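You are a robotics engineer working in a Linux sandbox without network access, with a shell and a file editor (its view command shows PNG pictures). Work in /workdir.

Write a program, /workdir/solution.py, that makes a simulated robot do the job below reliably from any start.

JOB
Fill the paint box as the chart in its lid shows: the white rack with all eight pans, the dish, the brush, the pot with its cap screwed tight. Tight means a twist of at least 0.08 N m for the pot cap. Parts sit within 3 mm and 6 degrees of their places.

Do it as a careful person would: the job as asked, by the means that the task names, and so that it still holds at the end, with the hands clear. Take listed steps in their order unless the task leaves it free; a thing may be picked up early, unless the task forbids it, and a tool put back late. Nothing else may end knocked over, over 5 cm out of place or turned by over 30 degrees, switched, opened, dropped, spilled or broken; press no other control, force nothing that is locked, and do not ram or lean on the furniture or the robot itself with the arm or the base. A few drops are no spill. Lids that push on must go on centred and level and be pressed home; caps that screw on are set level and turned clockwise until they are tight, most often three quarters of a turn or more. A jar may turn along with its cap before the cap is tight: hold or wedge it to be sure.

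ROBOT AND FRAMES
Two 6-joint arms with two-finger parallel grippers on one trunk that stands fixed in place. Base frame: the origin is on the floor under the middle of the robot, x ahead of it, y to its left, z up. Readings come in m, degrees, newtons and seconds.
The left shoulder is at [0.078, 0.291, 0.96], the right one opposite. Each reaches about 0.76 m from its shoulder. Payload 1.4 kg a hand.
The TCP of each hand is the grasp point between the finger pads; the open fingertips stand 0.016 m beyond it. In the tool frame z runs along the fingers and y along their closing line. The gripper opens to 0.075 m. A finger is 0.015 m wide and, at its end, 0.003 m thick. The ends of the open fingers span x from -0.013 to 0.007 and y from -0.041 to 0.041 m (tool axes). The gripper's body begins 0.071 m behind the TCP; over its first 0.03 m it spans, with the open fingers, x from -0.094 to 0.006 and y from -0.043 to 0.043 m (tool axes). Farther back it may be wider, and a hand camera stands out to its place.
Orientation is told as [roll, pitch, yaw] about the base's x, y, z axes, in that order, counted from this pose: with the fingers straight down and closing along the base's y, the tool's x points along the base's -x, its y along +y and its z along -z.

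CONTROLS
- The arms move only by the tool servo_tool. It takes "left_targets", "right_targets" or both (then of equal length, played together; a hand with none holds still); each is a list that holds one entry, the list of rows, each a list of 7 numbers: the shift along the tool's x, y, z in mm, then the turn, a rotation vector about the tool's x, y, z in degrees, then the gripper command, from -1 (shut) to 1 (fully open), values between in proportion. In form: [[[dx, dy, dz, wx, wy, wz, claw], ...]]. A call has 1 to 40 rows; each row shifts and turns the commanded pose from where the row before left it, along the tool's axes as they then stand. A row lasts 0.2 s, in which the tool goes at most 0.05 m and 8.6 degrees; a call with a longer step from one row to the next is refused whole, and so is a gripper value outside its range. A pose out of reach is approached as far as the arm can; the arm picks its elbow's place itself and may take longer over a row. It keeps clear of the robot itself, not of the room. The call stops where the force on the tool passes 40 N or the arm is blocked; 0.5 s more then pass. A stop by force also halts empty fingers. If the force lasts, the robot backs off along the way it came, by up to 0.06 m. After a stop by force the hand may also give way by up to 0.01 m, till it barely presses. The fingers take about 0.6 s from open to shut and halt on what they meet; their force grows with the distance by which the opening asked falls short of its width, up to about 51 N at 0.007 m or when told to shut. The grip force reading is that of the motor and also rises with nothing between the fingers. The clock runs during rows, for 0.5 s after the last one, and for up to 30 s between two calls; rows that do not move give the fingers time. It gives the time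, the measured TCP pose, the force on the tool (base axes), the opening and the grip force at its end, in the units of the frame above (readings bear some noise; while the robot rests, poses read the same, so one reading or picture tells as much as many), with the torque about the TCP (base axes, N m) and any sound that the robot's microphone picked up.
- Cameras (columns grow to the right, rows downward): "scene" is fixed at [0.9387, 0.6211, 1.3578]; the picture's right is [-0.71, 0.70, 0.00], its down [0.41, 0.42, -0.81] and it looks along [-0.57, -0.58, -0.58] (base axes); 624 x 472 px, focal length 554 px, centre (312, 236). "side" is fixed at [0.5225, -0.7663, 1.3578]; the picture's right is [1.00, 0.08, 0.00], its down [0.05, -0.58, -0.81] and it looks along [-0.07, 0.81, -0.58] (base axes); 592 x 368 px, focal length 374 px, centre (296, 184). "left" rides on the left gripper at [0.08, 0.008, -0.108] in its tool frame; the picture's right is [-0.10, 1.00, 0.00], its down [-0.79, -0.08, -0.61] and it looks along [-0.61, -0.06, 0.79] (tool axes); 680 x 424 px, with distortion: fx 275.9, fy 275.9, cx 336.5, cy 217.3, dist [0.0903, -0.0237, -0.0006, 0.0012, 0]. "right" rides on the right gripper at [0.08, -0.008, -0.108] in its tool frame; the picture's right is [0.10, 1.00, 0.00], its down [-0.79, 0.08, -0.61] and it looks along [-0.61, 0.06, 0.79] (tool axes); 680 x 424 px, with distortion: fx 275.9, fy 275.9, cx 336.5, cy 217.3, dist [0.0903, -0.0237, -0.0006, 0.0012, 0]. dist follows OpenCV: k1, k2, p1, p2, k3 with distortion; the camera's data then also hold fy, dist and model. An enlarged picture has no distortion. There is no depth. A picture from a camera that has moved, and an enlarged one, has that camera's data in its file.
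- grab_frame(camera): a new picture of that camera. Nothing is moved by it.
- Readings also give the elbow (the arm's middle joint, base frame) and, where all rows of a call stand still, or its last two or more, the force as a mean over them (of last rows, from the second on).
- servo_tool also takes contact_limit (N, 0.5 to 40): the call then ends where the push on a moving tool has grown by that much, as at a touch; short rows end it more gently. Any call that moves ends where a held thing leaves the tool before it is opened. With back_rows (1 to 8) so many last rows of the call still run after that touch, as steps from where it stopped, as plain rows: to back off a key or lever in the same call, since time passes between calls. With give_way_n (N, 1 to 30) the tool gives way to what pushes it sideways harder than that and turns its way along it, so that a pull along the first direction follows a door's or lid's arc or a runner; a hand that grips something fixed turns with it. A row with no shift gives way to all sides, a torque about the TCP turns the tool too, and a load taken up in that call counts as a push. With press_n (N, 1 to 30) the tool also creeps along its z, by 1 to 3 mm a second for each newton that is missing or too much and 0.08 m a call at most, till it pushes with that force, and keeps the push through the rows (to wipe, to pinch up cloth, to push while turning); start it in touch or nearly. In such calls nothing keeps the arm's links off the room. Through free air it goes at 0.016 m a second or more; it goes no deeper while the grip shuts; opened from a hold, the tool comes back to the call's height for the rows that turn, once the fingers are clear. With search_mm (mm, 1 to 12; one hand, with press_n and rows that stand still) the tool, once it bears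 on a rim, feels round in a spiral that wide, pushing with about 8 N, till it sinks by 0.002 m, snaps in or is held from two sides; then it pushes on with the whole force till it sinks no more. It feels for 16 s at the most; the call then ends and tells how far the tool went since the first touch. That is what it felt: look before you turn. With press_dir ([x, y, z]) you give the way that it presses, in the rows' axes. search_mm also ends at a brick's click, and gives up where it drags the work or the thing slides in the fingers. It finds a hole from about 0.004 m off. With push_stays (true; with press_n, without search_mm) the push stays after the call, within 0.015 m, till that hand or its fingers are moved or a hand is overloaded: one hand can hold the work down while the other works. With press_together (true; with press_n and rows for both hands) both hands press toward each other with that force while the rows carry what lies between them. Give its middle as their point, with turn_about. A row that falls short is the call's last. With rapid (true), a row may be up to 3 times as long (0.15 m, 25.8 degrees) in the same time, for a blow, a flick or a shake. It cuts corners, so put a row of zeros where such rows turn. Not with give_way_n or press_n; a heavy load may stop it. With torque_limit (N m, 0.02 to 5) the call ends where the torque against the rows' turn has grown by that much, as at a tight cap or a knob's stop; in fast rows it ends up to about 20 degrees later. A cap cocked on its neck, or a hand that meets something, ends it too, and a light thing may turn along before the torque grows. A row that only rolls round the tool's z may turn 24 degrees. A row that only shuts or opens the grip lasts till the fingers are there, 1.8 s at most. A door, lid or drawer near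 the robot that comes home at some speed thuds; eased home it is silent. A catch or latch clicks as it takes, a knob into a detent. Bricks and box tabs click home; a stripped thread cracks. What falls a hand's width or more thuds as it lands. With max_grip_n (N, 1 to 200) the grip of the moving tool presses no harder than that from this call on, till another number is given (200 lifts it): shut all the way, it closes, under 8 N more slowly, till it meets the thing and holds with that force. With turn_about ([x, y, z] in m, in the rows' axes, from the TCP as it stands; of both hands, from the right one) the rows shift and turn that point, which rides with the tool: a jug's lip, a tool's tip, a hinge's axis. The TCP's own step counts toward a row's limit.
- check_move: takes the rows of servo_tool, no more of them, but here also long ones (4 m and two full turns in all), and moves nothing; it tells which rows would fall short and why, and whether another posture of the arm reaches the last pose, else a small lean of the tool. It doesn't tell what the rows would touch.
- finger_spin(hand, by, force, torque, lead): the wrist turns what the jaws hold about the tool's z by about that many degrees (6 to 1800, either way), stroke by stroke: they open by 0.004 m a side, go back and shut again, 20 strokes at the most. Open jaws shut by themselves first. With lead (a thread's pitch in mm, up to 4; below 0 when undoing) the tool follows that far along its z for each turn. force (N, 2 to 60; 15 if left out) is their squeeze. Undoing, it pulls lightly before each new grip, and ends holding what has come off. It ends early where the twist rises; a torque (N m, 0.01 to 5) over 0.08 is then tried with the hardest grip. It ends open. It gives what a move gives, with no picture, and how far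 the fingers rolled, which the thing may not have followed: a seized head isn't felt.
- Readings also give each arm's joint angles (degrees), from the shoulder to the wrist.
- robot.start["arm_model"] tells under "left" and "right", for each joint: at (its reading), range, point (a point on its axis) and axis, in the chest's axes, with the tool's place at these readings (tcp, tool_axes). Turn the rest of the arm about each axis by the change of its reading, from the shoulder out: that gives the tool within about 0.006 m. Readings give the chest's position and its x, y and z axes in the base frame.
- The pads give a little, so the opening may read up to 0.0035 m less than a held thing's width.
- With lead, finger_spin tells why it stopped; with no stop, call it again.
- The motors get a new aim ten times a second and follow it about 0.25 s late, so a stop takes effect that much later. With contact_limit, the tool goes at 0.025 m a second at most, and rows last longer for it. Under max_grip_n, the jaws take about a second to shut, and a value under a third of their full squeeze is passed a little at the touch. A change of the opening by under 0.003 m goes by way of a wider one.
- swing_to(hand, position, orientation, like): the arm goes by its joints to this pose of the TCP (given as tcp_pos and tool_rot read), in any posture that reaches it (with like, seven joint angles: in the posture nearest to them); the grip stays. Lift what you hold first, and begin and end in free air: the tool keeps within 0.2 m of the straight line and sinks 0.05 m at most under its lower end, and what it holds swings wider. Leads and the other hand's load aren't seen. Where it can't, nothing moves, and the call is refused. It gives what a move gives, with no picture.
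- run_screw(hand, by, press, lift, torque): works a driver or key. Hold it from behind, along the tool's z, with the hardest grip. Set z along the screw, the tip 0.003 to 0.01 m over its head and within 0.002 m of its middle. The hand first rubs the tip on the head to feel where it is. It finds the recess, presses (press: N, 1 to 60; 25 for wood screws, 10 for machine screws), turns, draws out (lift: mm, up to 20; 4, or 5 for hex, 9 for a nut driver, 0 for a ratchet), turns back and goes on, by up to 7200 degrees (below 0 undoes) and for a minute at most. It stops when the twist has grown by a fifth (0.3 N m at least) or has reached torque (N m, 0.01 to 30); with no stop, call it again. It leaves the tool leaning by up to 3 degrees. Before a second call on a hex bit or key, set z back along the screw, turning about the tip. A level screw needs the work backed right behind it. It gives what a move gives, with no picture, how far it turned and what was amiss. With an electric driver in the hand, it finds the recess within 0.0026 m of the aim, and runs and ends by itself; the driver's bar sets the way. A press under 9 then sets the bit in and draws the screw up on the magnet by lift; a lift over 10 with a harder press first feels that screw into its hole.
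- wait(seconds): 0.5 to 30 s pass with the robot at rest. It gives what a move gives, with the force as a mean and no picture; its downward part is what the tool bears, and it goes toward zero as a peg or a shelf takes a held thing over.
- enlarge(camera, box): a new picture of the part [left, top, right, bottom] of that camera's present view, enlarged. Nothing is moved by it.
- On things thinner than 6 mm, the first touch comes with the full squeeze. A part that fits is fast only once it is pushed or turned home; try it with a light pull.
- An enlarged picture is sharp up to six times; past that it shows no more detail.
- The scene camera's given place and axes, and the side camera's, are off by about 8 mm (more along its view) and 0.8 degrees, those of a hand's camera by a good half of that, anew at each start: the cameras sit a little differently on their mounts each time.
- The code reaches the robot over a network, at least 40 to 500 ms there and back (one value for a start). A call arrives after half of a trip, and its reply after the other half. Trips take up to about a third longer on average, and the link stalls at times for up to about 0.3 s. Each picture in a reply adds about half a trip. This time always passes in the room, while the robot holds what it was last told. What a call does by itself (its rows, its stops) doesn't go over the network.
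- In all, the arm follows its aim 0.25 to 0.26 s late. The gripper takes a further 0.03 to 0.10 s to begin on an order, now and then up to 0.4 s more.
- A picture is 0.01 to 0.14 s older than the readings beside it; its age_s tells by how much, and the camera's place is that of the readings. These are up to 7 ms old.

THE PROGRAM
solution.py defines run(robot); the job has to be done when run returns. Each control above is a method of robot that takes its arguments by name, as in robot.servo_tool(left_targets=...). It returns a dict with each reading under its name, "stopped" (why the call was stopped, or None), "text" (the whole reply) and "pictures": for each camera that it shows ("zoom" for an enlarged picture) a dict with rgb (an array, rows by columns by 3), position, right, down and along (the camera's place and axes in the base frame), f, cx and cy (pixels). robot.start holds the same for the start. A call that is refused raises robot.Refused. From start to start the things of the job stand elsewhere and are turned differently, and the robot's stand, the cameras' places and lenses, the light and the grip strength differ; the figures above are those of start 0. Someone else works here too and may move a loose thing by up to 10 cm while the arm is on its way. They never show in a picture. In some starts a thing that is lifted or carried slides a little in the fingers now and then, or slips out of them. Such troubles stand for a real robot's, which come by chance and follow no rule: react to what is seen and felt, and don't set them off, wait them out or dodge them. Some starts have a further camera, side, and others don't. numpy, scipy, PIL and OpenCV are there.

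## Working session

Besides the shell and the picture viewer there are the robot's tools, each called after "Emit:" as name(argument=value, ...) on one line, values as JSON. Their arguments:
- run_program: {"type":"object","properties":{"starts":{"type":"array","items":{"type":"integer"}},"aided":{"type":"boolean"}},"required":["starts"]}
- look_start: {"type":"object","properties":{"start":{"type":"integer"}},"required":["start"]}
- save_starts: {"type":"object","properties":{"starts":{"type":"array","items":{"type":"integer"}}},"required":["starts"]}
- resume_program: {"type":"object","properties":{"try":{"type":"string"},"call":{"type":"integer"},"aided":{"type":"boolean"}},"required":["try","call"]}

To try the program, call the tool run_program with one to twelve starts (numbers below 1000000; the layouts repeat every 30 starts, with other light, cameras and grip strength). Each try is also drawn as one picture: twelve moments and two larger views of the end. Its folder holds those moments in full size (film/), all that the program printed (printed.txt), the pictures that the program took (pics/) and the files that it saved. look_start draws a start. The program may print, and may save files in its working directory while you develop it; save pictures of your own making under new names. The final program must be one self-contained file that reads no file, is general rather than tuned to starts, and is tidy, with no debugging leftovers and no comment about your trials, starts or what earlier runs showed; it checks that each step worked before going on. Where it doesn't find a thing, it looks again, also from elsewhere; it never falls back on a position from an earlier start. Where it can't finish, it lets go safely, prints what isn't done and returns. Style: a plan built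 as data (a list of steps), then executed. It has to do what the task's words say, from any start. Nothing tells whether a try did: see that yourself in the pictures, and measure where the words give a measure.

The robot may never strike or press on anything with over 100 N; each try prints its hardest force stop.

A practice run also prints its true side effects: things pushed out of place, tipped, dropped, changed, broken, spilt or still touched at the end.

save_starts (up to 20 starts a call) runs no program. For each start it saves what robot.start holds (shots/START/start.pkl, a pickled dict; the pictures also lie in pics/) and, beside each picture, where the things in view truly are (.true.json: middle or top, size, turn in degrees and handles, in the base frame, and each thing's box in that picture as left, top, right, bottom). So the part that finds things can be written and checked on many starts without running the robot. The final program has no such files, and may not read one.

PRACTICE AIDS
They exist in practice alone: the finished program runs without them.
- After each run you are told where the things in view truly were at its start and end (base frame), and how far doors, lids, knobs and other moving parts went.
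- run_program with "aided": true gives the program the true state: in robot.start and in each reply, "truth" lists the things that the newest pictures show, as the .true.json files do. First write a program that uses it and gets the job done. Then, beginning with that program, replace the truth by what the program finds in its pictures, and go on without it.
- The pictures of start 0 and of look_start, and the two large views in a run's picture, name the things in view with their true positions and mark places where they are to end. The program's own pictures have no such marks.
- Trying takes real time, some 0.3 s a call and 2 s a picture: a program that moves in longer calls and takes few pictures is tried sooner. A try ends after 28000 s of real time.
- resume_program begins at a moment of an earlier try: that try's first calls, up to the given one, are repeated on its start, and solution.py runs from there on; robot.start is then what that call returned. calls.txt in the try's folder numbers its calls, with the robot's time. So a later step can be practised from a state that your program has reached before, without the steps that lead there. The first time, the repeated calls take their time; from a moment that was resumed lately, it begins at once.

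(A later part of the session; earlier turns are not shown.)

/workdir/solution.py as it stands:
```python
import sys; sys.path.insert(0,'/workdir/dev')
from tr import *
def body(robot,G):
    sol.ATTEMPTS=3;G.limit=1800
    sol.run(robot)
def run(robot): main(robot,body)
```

Emit:
run_program(starts=[211,241,307,33,309,310,312,313,316,317,319,300], aided=true)

```text
start 211: the program ran to its end; ended at 1166 s after 613 calls; force stops 0; side effects: none; picture: runs/035_start211/film.png
truly, at the start (base frame, m): paint box middle [0.595, -0.08, 0.773], turned -90.0 degrees; pan rack middle [0.636, 0.203, 0.774], turned -90.0 degrees; yellow paint pan middle [0.567, 0.309, 0.768], turned -144.0 degrees; orange paint pan middle [0.516, 0.126, 0.768], turned -23.0 degrees; red paint pan middle [0.554, 0.26, 0.768], turned -115.0 degrees; pink paint pan middle [0.475, 0.04, 0.768], turned -119.0 degrees; purple paint pan middle [0.468, 0.092, 0.768], turned 75.0 degrees; blue paint pan middle [0.487, 0.257, 0.768], turned 6.0 degrees; green paint pan middle [0.574, 0.192, 0.768], turned -50.0 degrees; black paint pan middle [0.464, -0.025, 0.768], turned -85.0 degrees; mixing dish middle [0.645, -0.356, 0.768], turned -102.0 degrees; water pot middle [0.783, -0.251, 0.774], turned -87.0 degrees; paint brush middle [0.51, -0.32, 0.766], turned -93.0 degrees; pot cap middle [0.585, -0.25, 0.766], turned 76.0 degrees; gold star middle [0.54, -0.49, 0.782], turned -91.0 degrees; paint box lid middle [0.708, -0.08, 0.836], turned to 110.0 degrees (shut 0.0, open 110.0)
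truly, at the end (base frame, m): paint box middle [0.587, -0.077, 0.773], turned -89.0 degrees; pan rack middle [0.626, -0.076, 0.782], turned -89.0 degrees; yellow paint pan middle [0.625, 0.02, 0.78], turned -89.0 degrees; orange paint pan middle [0.625, -0.005, 0.78], turned -89.0 degrees; red paint pan middle [0.625, -0.031, 0.78], turned -89.0 degrees; pink paint pan middle [0.626, -0.056, 0.78], turned -89.0 degrees; purple paint pan middle [0.627, -0.097, 0.78], turned 91.0 degrees; blue paint pan middle [0.627, -0.123, 0.78], turned 91.0 degrees; green paint pan middle [0.628, -0.148, 0.78], turned -89.0 degrees; black paint pan middle [0.628, -0.173, 0.78], turned -89.0 degrees; mixing dish middle [0.579, -0.107, 0.776], turned -89.0 degrees; water pot middle [0.565, 0.007, 0.782], turned -89.0 degrees; paint brush middle [0.539, -0.109, 0.782], turned -89.0 degrees; pot cap middle [0.565, 0.007, 0.794], turned 137.0 degrees; gold star middle [0.54, -0.49, 0.782], turned -91.0 degrees; cross beam middle [0.51, -0.635, 0.765], turned -86.0 degrees
truly, parts that move: paint box lid turns from 0 (shut) to 110 (open) degrees: 110 at the start, 110 to 110 on the way, 110 at the end
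The box is filled and the cap is tight.

start 241: the program ran to its end; ended at 1226 s after 632 calls; force stops 0; side effects: none; picture: runs/035_start241/film.png
truly, at the start (base frame, m): paint box middle [0.595, -0.08, 0.773], turned -90.0 degrees; pan rack middle [0.636, 0.203, 0.774], turned -90.0 degrees; yellow paint pan middle [0.567, 0.309, 0.768], turned -144.0 degrees; orange paint pan middle [0.516, 0.126, 0.768], turned -23.0 degrees; red paint pan middle [0.554, 0.26, 0.768], turned -115.0 degrees; pink paint pan middle [0.475, 0.04, 0.768], turned -119.0 degrees; purple paint pan middle [0.468, 0.092, 0.768], turned 75.0 degrees; blue paint pan middle [0.487, 0.257, 0.768], turned 6.0 degrees; green paint pan middle [0.574, 0.192, 0.768], turned -50.0 degrees; black paint pan middle [0.464, -0.025, 0.768], turned -85.0 degrees; mixing dish middle [0.645, -0.356, 0.768], turned -102.0 degrees; water pot middle [0.783, -0.251, 0.774], turned -87.0 degrees; paint brush middle [0.51, -0.32, 0.766], turned -93.0 degrees; pot cap middle [0.585, -0.25, 0.766], turned 76.0 degrees; gold star middle [0.54, -0.49, 0.782], turned -91.0 degrees; cross beam middle [0.51, -0.635, 0.765], turned -86.0 degrees
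truly, at the end (base frame, m): paint box middle [0.582, -0.062, 0.773], turned -89.0 degrees; pan rack middle [0.622, -0.061, 0.782], turned -89.0 degrees; yellow paint pan middle [0.62, 0.037, 0.78], turned -89.0 degrees; orange paint pan middle [0.621, 0.011, 0.78], turned -89.0 degrees; red paint pan middle [0.621, -0.014, 0.78], turned -89.0 degrees; pink paint pan middle [0.622, -0.04, 0.78], turned -89.0 degrees; purple paint pan middle [0.622, -0.081, 0.78], turned 91.0 degrees; blue paint pan middle [0.623, -0.106, 0.78], turned 91.0 degrees; green paint pan middle [0.623, -0.132, 0.78], turned -89.0 degrees; black paint pan middle [0.624, -0.157, 0.78], turned -89.0 degrees; mixing dish middle [0.575, -0.091, 0.776], turned -89.0 degrees; water pot middle [0.56, 0.023, 0.782], turned -89.0 degrees; paint brush middle [0.535, -0.091, 0.782], turned -89.0 degrees; pot cap middle [0.56, 0.023, 0.794], turned 152.0 degrees; gold star middle [0.54, -0.49, 0.782], turned -91.0 degrees; cross beam middle [0.51, -0.635, 0.765], turned -86.0 degrees
truly, parts that move: paint box lid turns from 0 (shut) to 110 (open) degrees: 110 at the start, 110 to 110 on the way, 110 at the end
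The box is filled and the cap is tight.

start 307: the program ran to its end; ended at 1253 s after 630 calls; force stops 0; side effects: none; picture: runs/035_start307/film.png
truly, at the start (base frame, m): paint box middle [0.624, -0.055, 0.773], turned -95.0 degrees; pan rack middle [0.64, 0.25, 0.774], turned -86.0 degrees; yellow paint pan middle [0.57, 0.216, 0.768], turned 28.0 degrees; orange paint pan middle [0.499, 0.096, 0.768], turned 63.0 degrees; red paint pan middle [0.552, 0.348, 0.768], turned -2.0 degrees; pink paint pan middle [0.485, 0.033, 0.768], turned 166.0 degrees; purple paint pan middle [0.524, 0.265, 0.768], turned -26.0 degrees; blue paint pan middle [0.475, 0.207, 0.768], turned -122.0 degrees; green paint pan middle [0.699, 0.292, 0.768], turned 123.0 degrees; black paint pan middle [0.572, 0.154, 0.768], turned 164.0 degrees; mixing dish middle [0.6, -0.27, 0.768], turned 74.0 degrees; water pot middle [0.487, -0.048, 0.774], turned -161.0 degrees; paint brush middle [0.513, -0.218, 0.766], turned -89.0 degrees; pot cap middle [0.463, -0.139, 0.766], turned -11.0 degrees; gold star middle [0.54, -0.44, 0.782], turned -91.0 degrees; cross beam middle [0.51, -0.585, 0.765], turned -86.0 degrees
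truly, at the end (base frame, m): paint box middle [0.624, -0.056, 0.773], turned -96.0 degrees; pan rack middle [0.663, -0.059, 0.782], turned -95.0 degrees; yellow paint pan middle [0.672, 0.037, 0.78], turned 85.0 degrees; orange paint pan middle [0.67, 0.012, 0.78], turned 85.0 degrees; red paint pan middle [0.667, -0.013, 0.78], turned -95.0 degrees; pink paint pan middle [0.665, -0.039, 0.78], turned -95.0 degrees; purple paint pan middle [0.661, -0.08, 0.78], turned -95.0 degrees; blue paint pan middle [0.659, -0.105, 0.78], turned -95.0 degrees; green paint pan middle [0.657, -0.131, 0.78], turned 85.0 degrees; black paint pan middle [0.654, -0.156, 0.78], turned -95.0 degrees; mixing dish middle [0.613, -0.085, 0.776], turned 84.0 degrees; water pot middle [0.611, 0.031, 0.782], turned -96.0 degrees; paint brush middle [0.573, -0.081, 0.782], turned -95.0 degrees; pot cap middle [0.611, 0.031, 0.794], turned 81.0 degrees; gold star middle [0.54, -0.44, 0.782], turned -91.0 degrees; cross beam middle [0.51, -0.585, 0.765], turned -86.0 degrees
truly, parts that move: paint box lid turns from 0 (shut) to 110 (open) degrees: 110 at the start, 110 to 110 on the way, 110 at the end
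The box is filled and the cap is tight.

start 33: the program ran to its end; ended at 1079 s after 562 calls; force stops 0; side effects: none; picture: runs/035_start33/film.png
truly, at the start (base frame, m): paint box middle [0.551, -0.056, 0.773], turned -89.0 degrees; pan rack middle [0.59, 0.209, 0.774], turned -93.0 degrees; yellow paint pan middle [0.472, 0.221, 0.768], turned -59.0 degrees; orange paint pan middle [0.432, 0.108, 0.768], turned -85.0 degrees; red paint pan middle [0.432, 0.308, 0.768], turned 147.0 degrees; pink paint pan middle [0.415, 0.04, 0.768], turned 156.0 degrees; purple paint pan middle [0.497, 0.178, 0.768], turned -80.0 degrees; blue paint pan middle [0.497, 0.268, 0.768], turned 62.0 degrees; green paint pan middle [0.516, 0.127, 0.768], turned -26.0 degrees; black paint pan middle [0.453, 0.168, 0.768], turned 14.0 degrees; mixing dish middle [0.425, -0.117, 0.768], turned -80.0 degrees; water pot middle [0.627, -0.318, 0.774], turned -4.0 degrees; paint brush middle [0.454, -0.313, 0.766], turned -118.0 degrees; pot cap middle [0.691, -0.325, 0.766], turned -81.0 degrees; gold star middle [0.49, -0.49, 0.782], turned -91.0 degrees; cross beam middle [0.46, -0.635, 0.765], turned -86.0 degrees
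truly, at the end (base frame, m): paint box middle [0.551, -0.056, 0.773], turned -89.0 degrees; pan rack middle [0.591, -0.056, 0.782], turned -89.0 degrees; yellow paint pan middle [0.59, 0.041, 0.78], turned -89.0 degrees; orange paint pan middle [0.59, 0.016, 0.78], turned -89.0 degrees; red paint pan middle [0.591, -0.01, 0.78], turned 91.0 degrees; pink paint pan middle [0.591, -0.035, 0.78], turned 91.0 degrees; purple paint pan middle [0.592, -0.076, 0.78], turned -89.0 degrees; blue paint pan middle [0.592, -0.101, 0.78], turned 91.0 degrees; green paint pan middle [0.592, -0.127, 0.78], turned -89.0 degrees; black paint pan middle [0.593, -0.153, 0.78], turned 91.0 degrees; mixing dish middle [0.544, -0.086, 0.776], turned -89.0 degrees; water pot middle [0.529, 0.029, 0.782], turned 0.0 degrees; paint brush middle [0.505, -0.087, 0.782], turned -89.0 degrees; pot cap middle [0.529, 0.029, 0.794], turned -5.0 degrees; gold star middle [0.49, -0.49, 0.782], turned -91.0 degrees; cross beam middle [0.46, -0.635, 0.765], turned -86.0 degrees
truly, parts that move: paint box lid turns from 0 (shut) to 110 (open) degrees: 110 at the start, 110 to 110 on the way, 110 at the end
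The box is filled and the cap is tight.

start 309: the program ran to its end; ended at 1196 s after 558 calls; force stops 0; side effects: none; picture: runs/035_start309/film.png
truly, at the start (base frame, m): paint box middle [0.505, -0.133, 0.773], turned -93.0 degrees; pan rack middle [0.561, 0.149, 0.774], turned -92.0 degrees; yellow paint pan middle [0.426, 0.117, 0.768], turned -86.0 degrees; orange paint pan middle [0.382, 0.004, 0.768], turned -14.0 degrees; red paint pan middle [0.423, 0.174, 0.768], turned 48.0 degrees; pink paint pan middle [0.374, -0.05, 0.768], turned 77.0 degrees; purple paint pan middle [0.371, 0.209, 0.768], turned 45.0 degrees; blue paint pan middle [0.404, 0.069, 0.768], turned 42.0 degrees; green paint pan middle [0.455, 0.043, 0.768], turned -15.0 degrees; black paint pan middle [0.483, 0.186, 0.768], turned -63.0 degrees; mixing dish middle [0.505, -0.319, 0.768], turned 0.0 degrees; water pot middle [0.39, -0.165, 0.774], turned -79.0 degrees; paint brush middle [0.381, -0.316, 0.766], turned -97.0 degrees; pot cap middle [0.643, -0.223, 0.766], turned 100.0 degrees; paint box lid middle [0.618, -0.14, 0.836], turned to 110.0 degrees (shut 0.0, open 110.0); folded glasses middle [0.628, 0.07, 0.781], turned -86.0 degrees
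truly, at the end (base frame, m): paint box middle [0.496, -0.153, 0.773], turned -86.0 degrees; pan rack middle [0.535, -0.151, 0.782], turned -86.0 degrees; yellow paint pan middle [0.528, -0.053, 0.78], turned 94.0 degrees; orange paint pan middle [0.53, -0.079, 0.78], turned 94.0 degrees; red paint pan middle [0.531, -0.104, 0.78], turned 94.0 degrees; pink paint pan middle [0.533, -0.13, 0.78], turned -86.0 degrees; purple paint pan middle [0.536, -0.171, 0.78], turned 94.0 degrees; blue paint pan middle [0.538, -0.196, 0.78], turned 94.0 degrees; green paint pan middle [0.54, -0.222, 0.78], turned 94.0 degrees; black paint pan middle [0.541, -0.247, 0.78], turned -86.0 degrees; mixing dish middle [0.489, -0.183, 0.776], turned 94.0 degrees; water pot middle [0.469, -0.07, 0.782], turned -86.0 degrees; paint brush middle [0.449, -0.186, 0.782], turned -87.0 degrees; pot cap middle [0.469, -0.07, 0.794], turned 147.0 degrees; gold star middle [0.44, -0.54, 0.782], turned -91.0 degrees; cross beam middle [0.41, -0.685, 0.765], turned -86.0 degrees
truly, parts that move: paint box lid turns from 0 (shut) to 110 (open) degrees: 110 at the start, 110 to 110 on the way, 110 at the end
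The box is filled and the cap is tight.

start 310: the program ran to its end; ended at 1052 s after 577 calls; force stops 0; side effects: none; picture: runs/035_start310/film.png
truly, at the start (base frame, m): paint box middle [0.607, -0.052, 0.773], turned -87.0 degrees; pan rack middle [0.63, 0.273, 0.774], turned 91.0 degrees; yellow paint pan middle [0.451, 0.212, 0.768], turned -26.0 degrees; orange paint pan middle [0.562, 0.169, 0.768], turned 23.0 degrees; red paint pan middle [0.556, 0.366, 0.768], turned -141.0 degrees; pink paint pan middle [0.564, 0.292, 0.768], turned -157.0 degrees; purple paint pan middle [0.49, 0.136, 0.768], turned 123.0 degrees; blue paint pan middle [0.498, 0.185, 0.768], turned 84.0 degrees; green paint pan middle [0.467, 0.333, 0.768], turned 55.0 degrees; black paint pan middle [0.489, 0.034, 0.768], turned -156.0 degrees; mixing dish middle [0.597, -0.242, 0.768], turned -151.0 degrees; water pot middle [0.487, -0.071, 0.774], turned 92.0 degrees; paint brush middle [0.478, -0.249, 0.766], turned -76.0 degrees; pot cap middle [0.538, -0.372, 0.766], turned 128.0 degrees; gold star middle [0.54, -0.44, 0.782], turned -91.0 degrees; cross beam middle [0.51, -0.585, 0.765], turned -86.0 degrees
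truly, at the end (base frame, m): paint box middle [0.607, -0.052, 0.773], turned -87.0 degrees; pan rack middle [0.646, -0.051, 0.782], turned 93.0 degrees; yellow paint pan middle [0.641, 0.046, 0.78], turned -87.0 degrees; orange paint pan middle [0.642, 0.02, 0.78], turned 93.0 degrees; red paint pan middle [0.644, -0.005, 0.78], turned -87.0 degrees; pink paint pan middle [0.645, -0.03, 0.78], turned -87.0 degrees; purple paint pan middle [0.647, -0.071, 0.78], turned 93.0 degrees; blue paint pan middle [0.648, -0.097, 0.78], turned 93.0 degrees; green paint pan middle [0.65, -0.122, 0.78], turned 93.0 degrees; black paint pan middle [0.651, -0.148, 0.78], turned -87.0 degrees; mixing dish middle [0.6, -0.083, 0.776], turned -87.0 degrees; water pot middle [0.582, 0.032, 0.782], turned -177.0 degrees; paint brush middle [0.56, -0.086, 0.782], turned -87.0 degrees; pot cap middle [0.582, 0.032, 0.794], turned -103.0 degrees; gold star middle [0.54, -0.44, 0.782], turned -91.0 degrees; cross beam middle [0.51, -0.585, 0.765], turned -86.0 degrees
truly, parts that move: paint box lid turns from 0 (shut) to 110 (open) degrees: 110 at the start, 110 to 110 on the way, 110 at the end
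The box is filled and the cap is tight.

start 312: the program ran to its end; ended at 1107 s after 609 calls; force stops 0; side effects: none; picture: runs/035_start312/film.png
truly, at the start (base frame, m): paint box middle [0.59, -0.102, 0.773], turned -94.0 degrees; pan rack middle [0.623, 0.182, 0.774], turned -89.0 degrees; yellow paint pan middle [0.685, 0.188, 0.768], turned 156.0 degrees; orange paint pan middle [0.573, 0.165, 0.768], turned -169.0 degrees; red paint pan middle [0.474, 0.199, 0.768], turned -144.0 degrees; pink paint pan middle [0.493, 0.144, 0.768], turned 87.0 degrees; purple paint pan middle [0.536, 0.076, 0.768], turned -170.0 degrees; blue paint pan middle [0.464, 0.093, 0.768], turned 27.0 degrees; green paint pan middle [0.455, 0.003, 0.768], turned 137.0 degrees; black paint pan middle [0.475, -0.093, 0.768], turned -108.0 degrees; mixing dish middle [0.758, -0.355, 0.768], turned 147.0 degrees; water pot middle [0.56, -0.432, 0.774], turned 32.0 degrees; paint brush middle [0.468, -0.357, 0.766], turned -98.0 degrees; pot cap middle [0.652, -0.353, 0.766], turned -19.0 degrees; paint box lid middle [0.702, -0.109, 0.836], turned to 110.0 degrees (shut 0.0, open 110.0); gold star middle [0.54, -0.54, 0.782], turned -91.0 degrees
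truly, at the end (base frame, m): paint box middle [0.589, -0.102, 0.773], turned -93.0 degrees; pan rack middle [0.629, -0.105, 0.782], turned -93.0 degrees; yellow paint pan middle [0.635, -0.008, 0.78], turned 87.0 degrees; orange paint pan middle [0.633, -0.033, 0.78], turned -93.0 degrees; red paint pan middle [0.632, -0.059, 0.78], turned -93.0 degrees; pink paint pan middle [0.63, -0.084, 0.78], turned 87.0 degrees; purple paint pan middle [0.628, -0.125, 0.78], turned -93.0 degrees; blue paint pan middle [0.626, -0.151, 0.78], turned 87.0 degrees; green paint pan middle [0.625, -0.176, 0.78], turned 87.0 degrees; black paint pan middle [0.623, -0.201, 0.78], turned -93.0 degrees; mixing dish middle [0.579, -0.132, 0.776], turned -93.0 degrees; water pot middle [0.573, -0.016, 0.782], turned 86.0 degrees; paint brush middle [0.539, -0.13, 0.782], turned -93.0 degrees; pot cap middle [0.573, -0.016, 0.794], turned -22.0 degrees; gold star middle [0.54, -0.54, 0.782], turned -91.0 degrees; cross beam middle [0.51, -0.685, 0.765], turned -86.0 degrees
truly, parts that move: paint box lid turns from 0 (shut) to 110 (open) degrees: 110 at the start, 110 to 110 on the way, 110 at the end
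The box is filled and the cap is tight.

start 313: the program ran to its end; ended at 1071 s after 551 calls; force stops 0; side effects: none; picture: runs/035_start313/film.png
truly, at the start (base frame, m): paint box middle [0.503, 0.023, 0.773], turned -91.0 degrees; pan rack middle [0.52, 0.335, 0.774], turned -87.0 degrees; yellow paint pan middle [0.405, 0.316, 0.768], turned 44.0 degrees; orange paint pan middle [0.436, 0.194, 0.768], turned 27.0 degrees; red paint pan middle [0.444, 0.399, 0.768], turned -173.0 degrees; pink paint pan middle [0.343, 0.117, 0.768], turned -18.0 degrees; purple paint pan middle [0.364, 0.17, 0.768], turned 136.0 degrees; blue paint pan middle [0.458, 0.335, 0.768], turned 23.0 degrees; green paint pan middle [0.442, 0.247, 0.768], turned -156.0 degrees; black paint pan middle [0.709, 0.252, 0.768], turned 4.0 degrees; mixing dish middle [0.596, -0.199, 0.768], turned -13.0 degrees; water pot middle [0.357, -0.234, 0.774], turned -155.0 degrees; paint brush middle [0.453, -0.254, 0.766], turned -106.0 degrees; pot cap middle [0.365, -0.102, 0.766], turned 29.0 degrees; paint box lid middle [0.615, 0.022, 0.836], turned to 110.0 degrees (shut 0.0, open 110.0); gold star middle [0.44, -0.39, 0.782], turned -91.0 degrees
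truly, at the end (base frame, m): paint box middle [0.503, 0.023, 0.773], turned -91.0 degrees; pan rack middle [0.542, 0.023, 0.782], turned -91.0 degrees; yellow paint pan middle [0.543, 0.12, 0.78], turned 89.0 degrees; orange paint pan middle [0.543, 0.094, 0.78], turned 89.0 degrees; red paint pan middle [0.543, 0.069, 0.78], turned -91.0 degrees; pink paint pan middle [0.543, 0.043, 0.78], turned 89.0 degrees; purple paint pan middle [0.542, 0.002, 0.78], turned 89.0 degrees; blue paint pan middle [0.542, -0.023, 0.78], turned -91.0 degrees; green paint pan middle [0.541, -0.048, 0.78], turned 89.0 degrees; black paint pan middle [0.541, -0.074, 0.78], turned -91.0 degrees; mixing dish middle [0.494, -0.007, 0.776], turned 89.0 degrees; water pot middle [0.483, 0.109, 0.782], turned -91.0 degrees; paint brush middle [0.455, -0.005, 0.782], turned -91.0 degrees; pot cap middle [0.483, 0.109, 0.794], turned 103.0 degrees; gold star middle [0.44, -0.39, 0.782], turned -91.0 degrees; cross beam middle [0.41, -0.535, 0.765], turned -86.0 degrees
truly, parts that move: paint box lid turns from 0 (shut) to 110 (open) degrees: 110 at the start, 110 to 110 on the way, 110 at the end
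The box is filled and the cap is tight.

start 316: the program ran to its end; ended at 1025 s after 544 calls; force stops 0; side effects: none; picture: runs/035_start316/film.png
truly, at the start (base frame, m): paint box middle [0.499, 0.024, 0.773], turned -91.0 degrees; pan rack middle [0.54, 0.315, 0.774], turned -101.0 degrees; yellow paint pan middle [0.398, 0.201, 0.768], turned 47.0 degrees; orange paint pan middle [0.457, 0.267, 0.768], turned -99.0 degrees; red paint pan middle [0.364, 0.406, 0.768], turned 116.0 degrees; pink paint pan middle [0.389, 0.349, 0.768], turned -91.0 degrees; purple paint pan middle [0.462, 0.315, 0.768], turned -71.0 degrees; blue paint pan middle [0.378, 0.285, 0.768], turned -124.0 degrees; green paint pan middle [0.372, -0.082, 0.768], turned -21.0 degrees; black paint pan middle [0.373, 0.135, 0.768], turned -112.0 degrees; mixing dish middle [0.639, -0.28, 0.768], turned 18.0 degrees; water pot middle [0.377, 0.055, 0.774], turned -50.0 degrees; paint brush middle [0.428, -0.26, 0.766], turned -130.0 degrees; pot cap middle [0.62, -0.102, 0.766], turned -48.0 degrees; gold star middle [0.44, -0.39, 0.782], turned -91.0 degrees; cross beam middle [0.41, -0.535, 0.765], turned -86.0 degrees
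truly, at the end (base frame, m): paint box middle [0.492, 0.037, 0.773], turned -90.0 degrees; pan rack middle [0.532, 0.038, 0.782], turned -90.0 degrees; yellow paint pan middle [0.531, 0.135, 0.78], turned 90.0 degrees; orange paint pan middle [0.531, 0.11, 0.78], turned -90.0 degrees; red paint pan middle [0.531, 0.084, 0.78], turned 90.0 degrees; pink paint pan middle [0.532, 0.059, 0.78], turned -90.0 degrees; purple paint pan middle [0.532, 0.017, 0.78], turned 91.0 degrees; blue paint pan middle [0.532, -0.008, 0.78], turned -90.0 degrees; green paint pan middle [0.532, -0.033, 0.78], turned 90.0 degrees; black paint pan middle [0.533, -0.059, 0.78], turned -90.0 degrees; mixing dish middle [0.485, 0.007, 0.776], turned 90.0 degrees; water pot middle [0.47, 0.122, 0.782], turned 0.0 degrees; paint brush middle [0.445, 0.007, 0.782], turned -89.0 degrees; pot cap middle [0.47, 0.122, 0.794], turned 28.0 degrees; gold star middle [0.44, -0.39, 0.782], turned -91.0 degrees; cross beam middle [0.41, -0.535, 0.765], turned -86.0 degrees
truly, parts that move: paint box lid turns from 0 (shut) to 110 (open) degrees: 110 at the start, 110 to 110 on the way, 110 at the end
The box is filled and the cap is tight.

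start 317: the program ran to its end; ended at 958 s after 497 calls; force stops 0; side effects: none; picture: runs/035_start317/film.png
truly, at the start (base frame, m): paint box middle [0.445, -0.03, 0.773], turned -90.0 degrees; pan rack middle [0.49, 0.251, 0.774], turned -99.0 degrees; yellow paint pan middle [0.346, 0.141, 0.768], turned 154.0 degrees; orange paint pan middle [0.332, 0.285, 0.768], turned 65.0 degrees; red paint pan middle [0.414, 0.308, 0.768], turned 29.0 degrees; pink paint pan middle [0.322, -0.023, 0.768], turned -150.0 degrees; purple paint pan middle [0.318, 0.215, 0.768], turned 69.0 degrees; blue paint pan middle [0.352, 0.372, 0.768], turned 100.0 degrees; green paint pan middle [0.333, -0.082, 0.768], turned 154.0 degrees; black paint pan middle [0.412, 0.194, 0.768], turned -36.0 degrees; mixing dish middle [0.531, -0.259, 0.768], turned 85.0 degrees; water pot middle [0.332, -0.381, 0.774], turned 40.0 degrees; paint brush middle [0.329, -0.231, 0.766], turned -95.0 degrees; pot cap middle [0.436, -0.211, 0.766], turned -78.0 degrees; paint box lid middle [0.558, -0.03, 0.836], turned to 110.0 degrees (shut 0.0, open 110.0); folded glasses middle [0.578, 0.17, 0.781], turned -86.0 degrees
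truly, at the end (base frame, m): paint box middle [0.445, -0.03, 0.773], turned -90.0 degrees; pan rack middle [0.485, -0.03, 0.782], turned -90.0 degrees; yellow paint pan middle [0.485, 0.067, 0.78], turned -90.0 degrees; orange paint pan middle [0.485, 0.041, 0.78], turned 90.0 degrees; red paint pan middle [0.484, 0.016, 0.78], turned 90.0 degrees; pink paint pan middle [0.485, -0.01, 0.78], turned -90.0 degrees; purple paint pan middle [0.485, -0.051, 0.78], turned -90.0 degrees; blue paint pan middle [0.485, -0.076, 0.78], turned 90.0 degrees; green paint pan middle [0.485, -0.102, 0.78], turned -90.0 degrees; black paint pan middle [0.484, -0.127, 0.78], turned -90.0 degrees; mixing dish middle [0.437, -0.06, 0.776], turned 90.0 degrees; water pot middle [0.424, 0.055, 0.782], turned 89.0 degrees; paint brush middle [0.397, -0.059, 0.782], turned -90.0 degrees; pot cap middle [0.424, 0.055, 0.794], turned -19.0 degrees; gold star middle [0.39, -0.44, 0.782], turned -91.0 degrees; cross beam middle [0.36, -0.585, 0.765], turned -86.0 degrees
truly, parts that move: paint box lid turns from 0 (shut) to 110 (open) degrees: 110 at the start, 110 to 110 on the way, 110 at the end
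The box is filled and the cap is tight.

start 319: the program ran to its end; ended at 1275 s after 554 calls; force stops 0; side effects: none; picture: runs/035_start319/film.png
truly, at the start (base frame, m): paint box middle [0.449, -0.113, 0.773], turned -90.0 degrees; pan rack middle [0.487, 0.188, 0.774], turned -93.0 degrees; yellow paint pan middle [0.327, 0.111, 0.768], turned -2.0 degrees; orange paint pan middle [0.37, 0.056, 0.768], turned 7.0 degrees; red paint pan middle [0.393, 0.182, 0.768], turned -76.0 degrees; pink paint pan middle [0.346, -0.245, 0.768], turned -2.0 degrees; purple paint pan middle [0.379, 0.116, 0.768], turned -35.0 degrees; blue paint pan middle [0.554, 0.196, 0.768], turned -48.0 degrees; green paint pan middle [0.332, -0.017, 0.768], turned 11.0 degrees; black paint pan middle [0.33, 0.26, 0.768], turned 19.0 degrees; mixing dish middle [0.424, -0.315, 0.768], turned 98.0 degrees; water pot middle [0.582, -0.259, 0.774], turned -91.0 degrees; paint brush middle [0.354, -0.386, 0.766], turned -84.0 degrees; pot cap middle [0.519, -0.446, 0.766], turned -140.0 degrees; folded glasses middle [0.578, 0.07, 0.781], turned -86.0 degrees; paint box lid middle [0.562, -0.113, 0.836], turned to 110.0 degrees (shut 0.0, open 110.0)
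truly, at the end (base frame, m): paint box middle [0.449, -0.112, 0.773], turned -90.0 degrees; pan rack middle [0.488, -0.113, 0.782], turned -90.0 degrees; yellow paint pan middle [0.489, -0.016, 0.78], turned 90.0 degrees; orange paint pan middle [0.489, -0.041, 0.78], turned 90.0 degrees; red paint pan middle [0.489, -0.067, 0.78], turned -90.0 degrees; pink paint pan middle [0.489, -0.092, 0.78], turned 90.0 degrees; purple paint pan middle [0.488, -0.133, 0.78], turned -90.0 degrees; blue paint pan middle [0.488, -0.159, 0.78], turned -90.0 degrees; green paint pan middle [0.488, -0.185, 0.78], turned -90.0 degrees; black paint pan middle [0.488, -0.21, 0.78], turned 90.0 degrees; mixing dish middle [0.441, -0.143, 0.776], turned 90.0 degrees; water pot middle [0.429, -0.027, 0.782], turned -1.0 degrees; paint brush middle [0.402, -0.142, 0.782], turned -90.0 degrees; pot cap middle [0.429, -0.027, 0.794], turned -89.0 degrees; gold star middle [0.39, -0.54, 0.782], turned -91.0 degrees; cross beam middle [0.36, -0.685, 0.765], turned -86.0 degrees
truly, parts that move: paint box lid turns from 0 (shut) to 110 (open) degrees: 110 at the start, 110 to 110 on the way, 110 at the end
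The box is filled and the cap is tight.

start 300: the program ran to its end; ended at 1042 s after 543 calls; force stops 0; side effects: none; picture: runs/035_start300/film.png
truly, at the start (base frame, m): paint box middle [0.552, -0.029, 0.773], turned -86.0 degrees; pan rack middle [0.579, 0.307, 0.774], turned 87.0 degrees; yellow paint pan middle [0.497, 0.373, 0.768], turned 154.0 degrees; orange paint pan middle [0.437, -0.002, 0.768], turned -87.0 degrees; red paint pan middle [0.471, 0.133, 0.768], turned 168.0 degrees; pink paint pan middle [0.432, -0.1, 0.768], turned -112.0 degrees; purple paint pan middle [0.418, 0.371, 0.768], turned -148.0 degrees; blue paint pan middle [0.497, 0.262, 0.768], turned 74.0 degrees; green paint pan middle [0.415, 0.077, 0.768], turned -135.0 degrees; black paint pan middle [0.403, 0.201, 0.768], turned -32.0 degrees; mixing dish middle [0.562, -0.261, 0.768], turned -154.0 degrees; water pot middle [0.709, -0.157, 0.774], turned 75.0 degrees; paint brush middle [0.418, -0.283, 0.766], turned -97.0 degrees; pot cap middle [0.494, -0.367, 0.766], turned -114.0 degrees; gold star middle [0.49, -0.44, 0.782], turned -91.0 degrees; cross beam middle [0.46, -0.585, 0.765], turned -86.0 degrees
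truly, at the end (base frame, m): paint box middle [0.536, -0.023, 0.773], turned -83.0 degrees; pan rack middle [0.575, -0.018, 0.782], turned 97.0 degrees; yellow paint pan middle [0.562, 0.079, 0.78], turned 97.0 degrees; orange paint pan middle [0.566, 0.053, 0.78], turned -83.0 degrees; red paint pan middle [0.569, 0.028, 0.78], turned -83.0 degrees; pink paint pan middle [0.572, 0.003, 0.78], turned -83.0 degrees; purple paint pan middle [0.577, -0.038, 0.78], turned -83.0 degrees; blue paint pan middle [0.58, -0.063, 0.78], turned 97.0 degrees; green paint pan middle [0.583, -0.089, 0.78], turned -83.0 degrees; black paint pan middle [0.586, -0.114, 0.78], turned -83.0 degrees; mixing dish middle [0.531, -0.053, 0.776], turned -83.0 degrees; water pot middle [0.504, 0.058, 0.782], turned 97.0 degrees; paint brush middle [0.491, -0.058, 0.782], turned -82.0 degrees; pot cap middle [0.504, 0.058, 0.794], turned -32.0 degrees; gold star middle [0.49, -0.44, 0.782], turned -91.0 degrees; cross beam middle [0.46, -0.585, 0.765], turned -86.0 degrees
truly, parts that move: paint box lid turns from 0 (shut) to 110 (open) degrees: 110 at the start, 110 to 110 on the way, 110 at the end
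The box is filled and the cap is tight.
```

```bash
cd /workdir && ls && cat tools/build.py && ls src
```

```text
dev
fallback_026.py
pics
runs
shots
solution.py
src
src_old1
src_old2
src_old3
src_old4
src_old5
src_old6
src_old7
src_old8
src_old9
start0
tools
view
import glob,sys
src=[open(f).read().strip('\n') for f in sorted(glob.glob('/workdir/src/[a-z]_*.py'))]
text='\n\n\n'.join(src)+'\n'
open('/workdir/dev/sol.py','w').write(text)
if 'final' in sys.argv: open('/workdir/solution.py','w').write(text)
print(len(text.splitlines()),'lines')
a_frames.py
b_shapes.py
c_vision.py
d_parts.py
e_filter.py
f_arm.py
g_world.py
h_planner.py
i_job.py
```

```bash
cd /workdir && ls runs | tail -15 && ls runs/035_start309 && cat tools/tv.sh
```

```text
034_start277
034_start304
034_start305
035_start211
035_start241
035_start300
035_start307
035_start309
035_start310
035_start312
035_start313
035_start316
035_start317
035_start319
035_start33
calls.txt
dbg
film
film.png
pics
printed.txt
rec.pkl0
rec.pkl1
rec.pkl2
solution.py
table.png
trace.txt
#!/bin/bash
grep "PICK\|DROP\|ABOUT\|rummage\|recover\|squeeze\|TROUB\|UNSEAT\|SOUND\|poor\|LOST\|weak\|set\b\|cpu\|found\|approached False" runs/$1/trace.txt | cut -c1-${2:-150}
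```

```bash
cd /workdir; ls tools dev; cat runs/035_start309/printed.txt; tail -5 runs/035_start309/calls.txt; ls runs/035_start309/film runs/035_start309/dbg | head -50; cat dev/rec.py
```

```text
dev:
G.json
__pycache__
dbg.py
geo.py
glides.pkl
h.py
kin.py
rec.py
rp.py
sights.pkl
sol.py
sol019.py
sol028.py
sol030.py
sol031.py
sol032.py
sol035.py
tr.py
vis.py

tools:
__pycache__
ba.py
build.py
c0.py
c1.py
c2.py
c3.py
c4.py
c5.py
ch.py
col.py
d1.py
d2.py
d3.py
d4.py
d5.py
ed.py
f1.py
fb.py
g1.py
g2.py
g3.py
im.py
j1.py
j2.py
k1.py
k2.py
k3.py
m1.py
mont.py
p1.py
p2.py
p3.py
p4.py
p5.py
p6.py
p7.py
p8.py
r1.py
r2.py
r3.py
r4.py
r5.py
r6.py
reach.py
reach2.py
reach3.py
rect.py
s1.py
s2.py
s3.py
s4.py
s5.py
s6.py
s7.py
sl.py
summ.py
summ2.py
t1.py
t2.py
t3.py
t4.py
t5.py
t6.py
tags.py
tv.sh
tw.sh
u1.py
v1.py
v2.py
v3.py
v4.py
w1.py
w2.py
wrap_flip.py
wrap_topple.py
wrapper.py
x1.py
x2.py
x3.py
x4.py
x5.py
y1.py
z1.py
z2.py
z3.py
The box is filled and the cap is tight.
554 1176.1 s grab_frame
555 1182.0 s servo_tool
556 1186.4 s servo_tool
557 1186.7 s grab_frame
558 1195.7 s servo_tool
runs/035_start309/dbg:
0002.jpg
0004.jpg
0005.jpg
0006.jpg
0007.jpg
0008.jpg
0009.jpg
0010.jpg
0012.jpg
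0014.jpg
0016.jpg
0018.jpg
0020.jpg
0022.jpg
0024.jpg
0026.jpg
0029.jpg
0032.jpg
0039.jpg
0040.jpg
0044.jpg
0054.jpg
0057.jpg
0059.jpg
0062.jpg
0067.jpg
0068.jpg
0070.jpg
0076.jpg
0079.jpg
0081.jpg
0084.jpg
0088.jpg
0089.jpg
0091.jpg
0098.jpg
0101.jpg
0103.jpg
0106.jpg
0110.jpg
0111.jpg
0114.jpg
0119.jpg
0122.jpg
0124.jpg
0127.jpg
0134.jpg
0135.jpg
0138.jpg
import pickle,time,cv2,numpy as np
class Rec:
    """Wraps the robot; logs calls, with pictures as PNG/JPEG bytes."""
    def __init__(s,robot):
        s._r=robot;s.start=robot.start;s.Refused=robot.Refused;s.log=[('start',{},s.pack(robot.start))];s.truth={}
        s.note(robot.start)
    def note(s,r):
        for t in r.get('truth',[]): s.truth[t['name']]=t
    def pack(s,r):
        r={k:v for k,v in r.items() if k not in('arm_model',)}
        if r.get('pictures'): r['pictures']={k:{**p,'rgb':cv2.imencode('.png',p['rgb'])[1]} for k,p in r['pictures'].items()}
        return r
    def __getattr__(s,name):
        def call(**k):
            r=getattr(s._r,name)(**k);s.log.append((name,k,s.pack(r)));s.note(r);return r
        return call
    def save(s,name='rec.pkl'):
        for i in range(0,len(s.log),200): pickle.dump(s.log[i:i+200],open(name+str(i//200),'wb'))
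def unpack(r):
    r=dict(r)
    if r.get('pictures'): r['pictures']={k:{**p,'rgb':cv2.imdecode(p['rgb'],1)} for k,p in r['pictures'].items()}
    return r
def load(run):
    import glob
    return [x for f in sorted(glob.glob(f'/workdir/runs/{run}/rec.pkl*'),key=lambda f:int(f.split('pkl')[1])) for x in pickle.load(open(f,'rb'))]
class Replay:
    class Refused(Exception): pass
    def __init__(s,run):
        s.log=load(run);s.start=unpack(s.log[0][2]);s.i=0;s.truth={t['name']:t for t in s.start.get('truth',[])}
    def __getattr__(s,name):
        def call(**k):
            if name=='enlarge' and s.log[s.i+1][0]!='enlarge':
                n,kk,r=s.log[s.i];p=list(unpack(r)['pictures'].values())[0];print('(no zoom)');return {'pictures':{'zoom':p}}
            s.i+=1;n,kk,r=s.log[s.i]
            if (n in('enlarge','grab_frame'))!=(name in('enlarge','grab_frame')): raise RuntimeError(f'replay {s.i}: {n} vs {name}')
            r=unpack(r)
            for t in r.get('truth',[]): s.truth[t['name']]=t
            if n in('enlarge','grab_frame'):
                p=list(r['pictures'].values())[0];r['pictures']={'zoom':p,kk['camera']:p}
            return r
        return call
```

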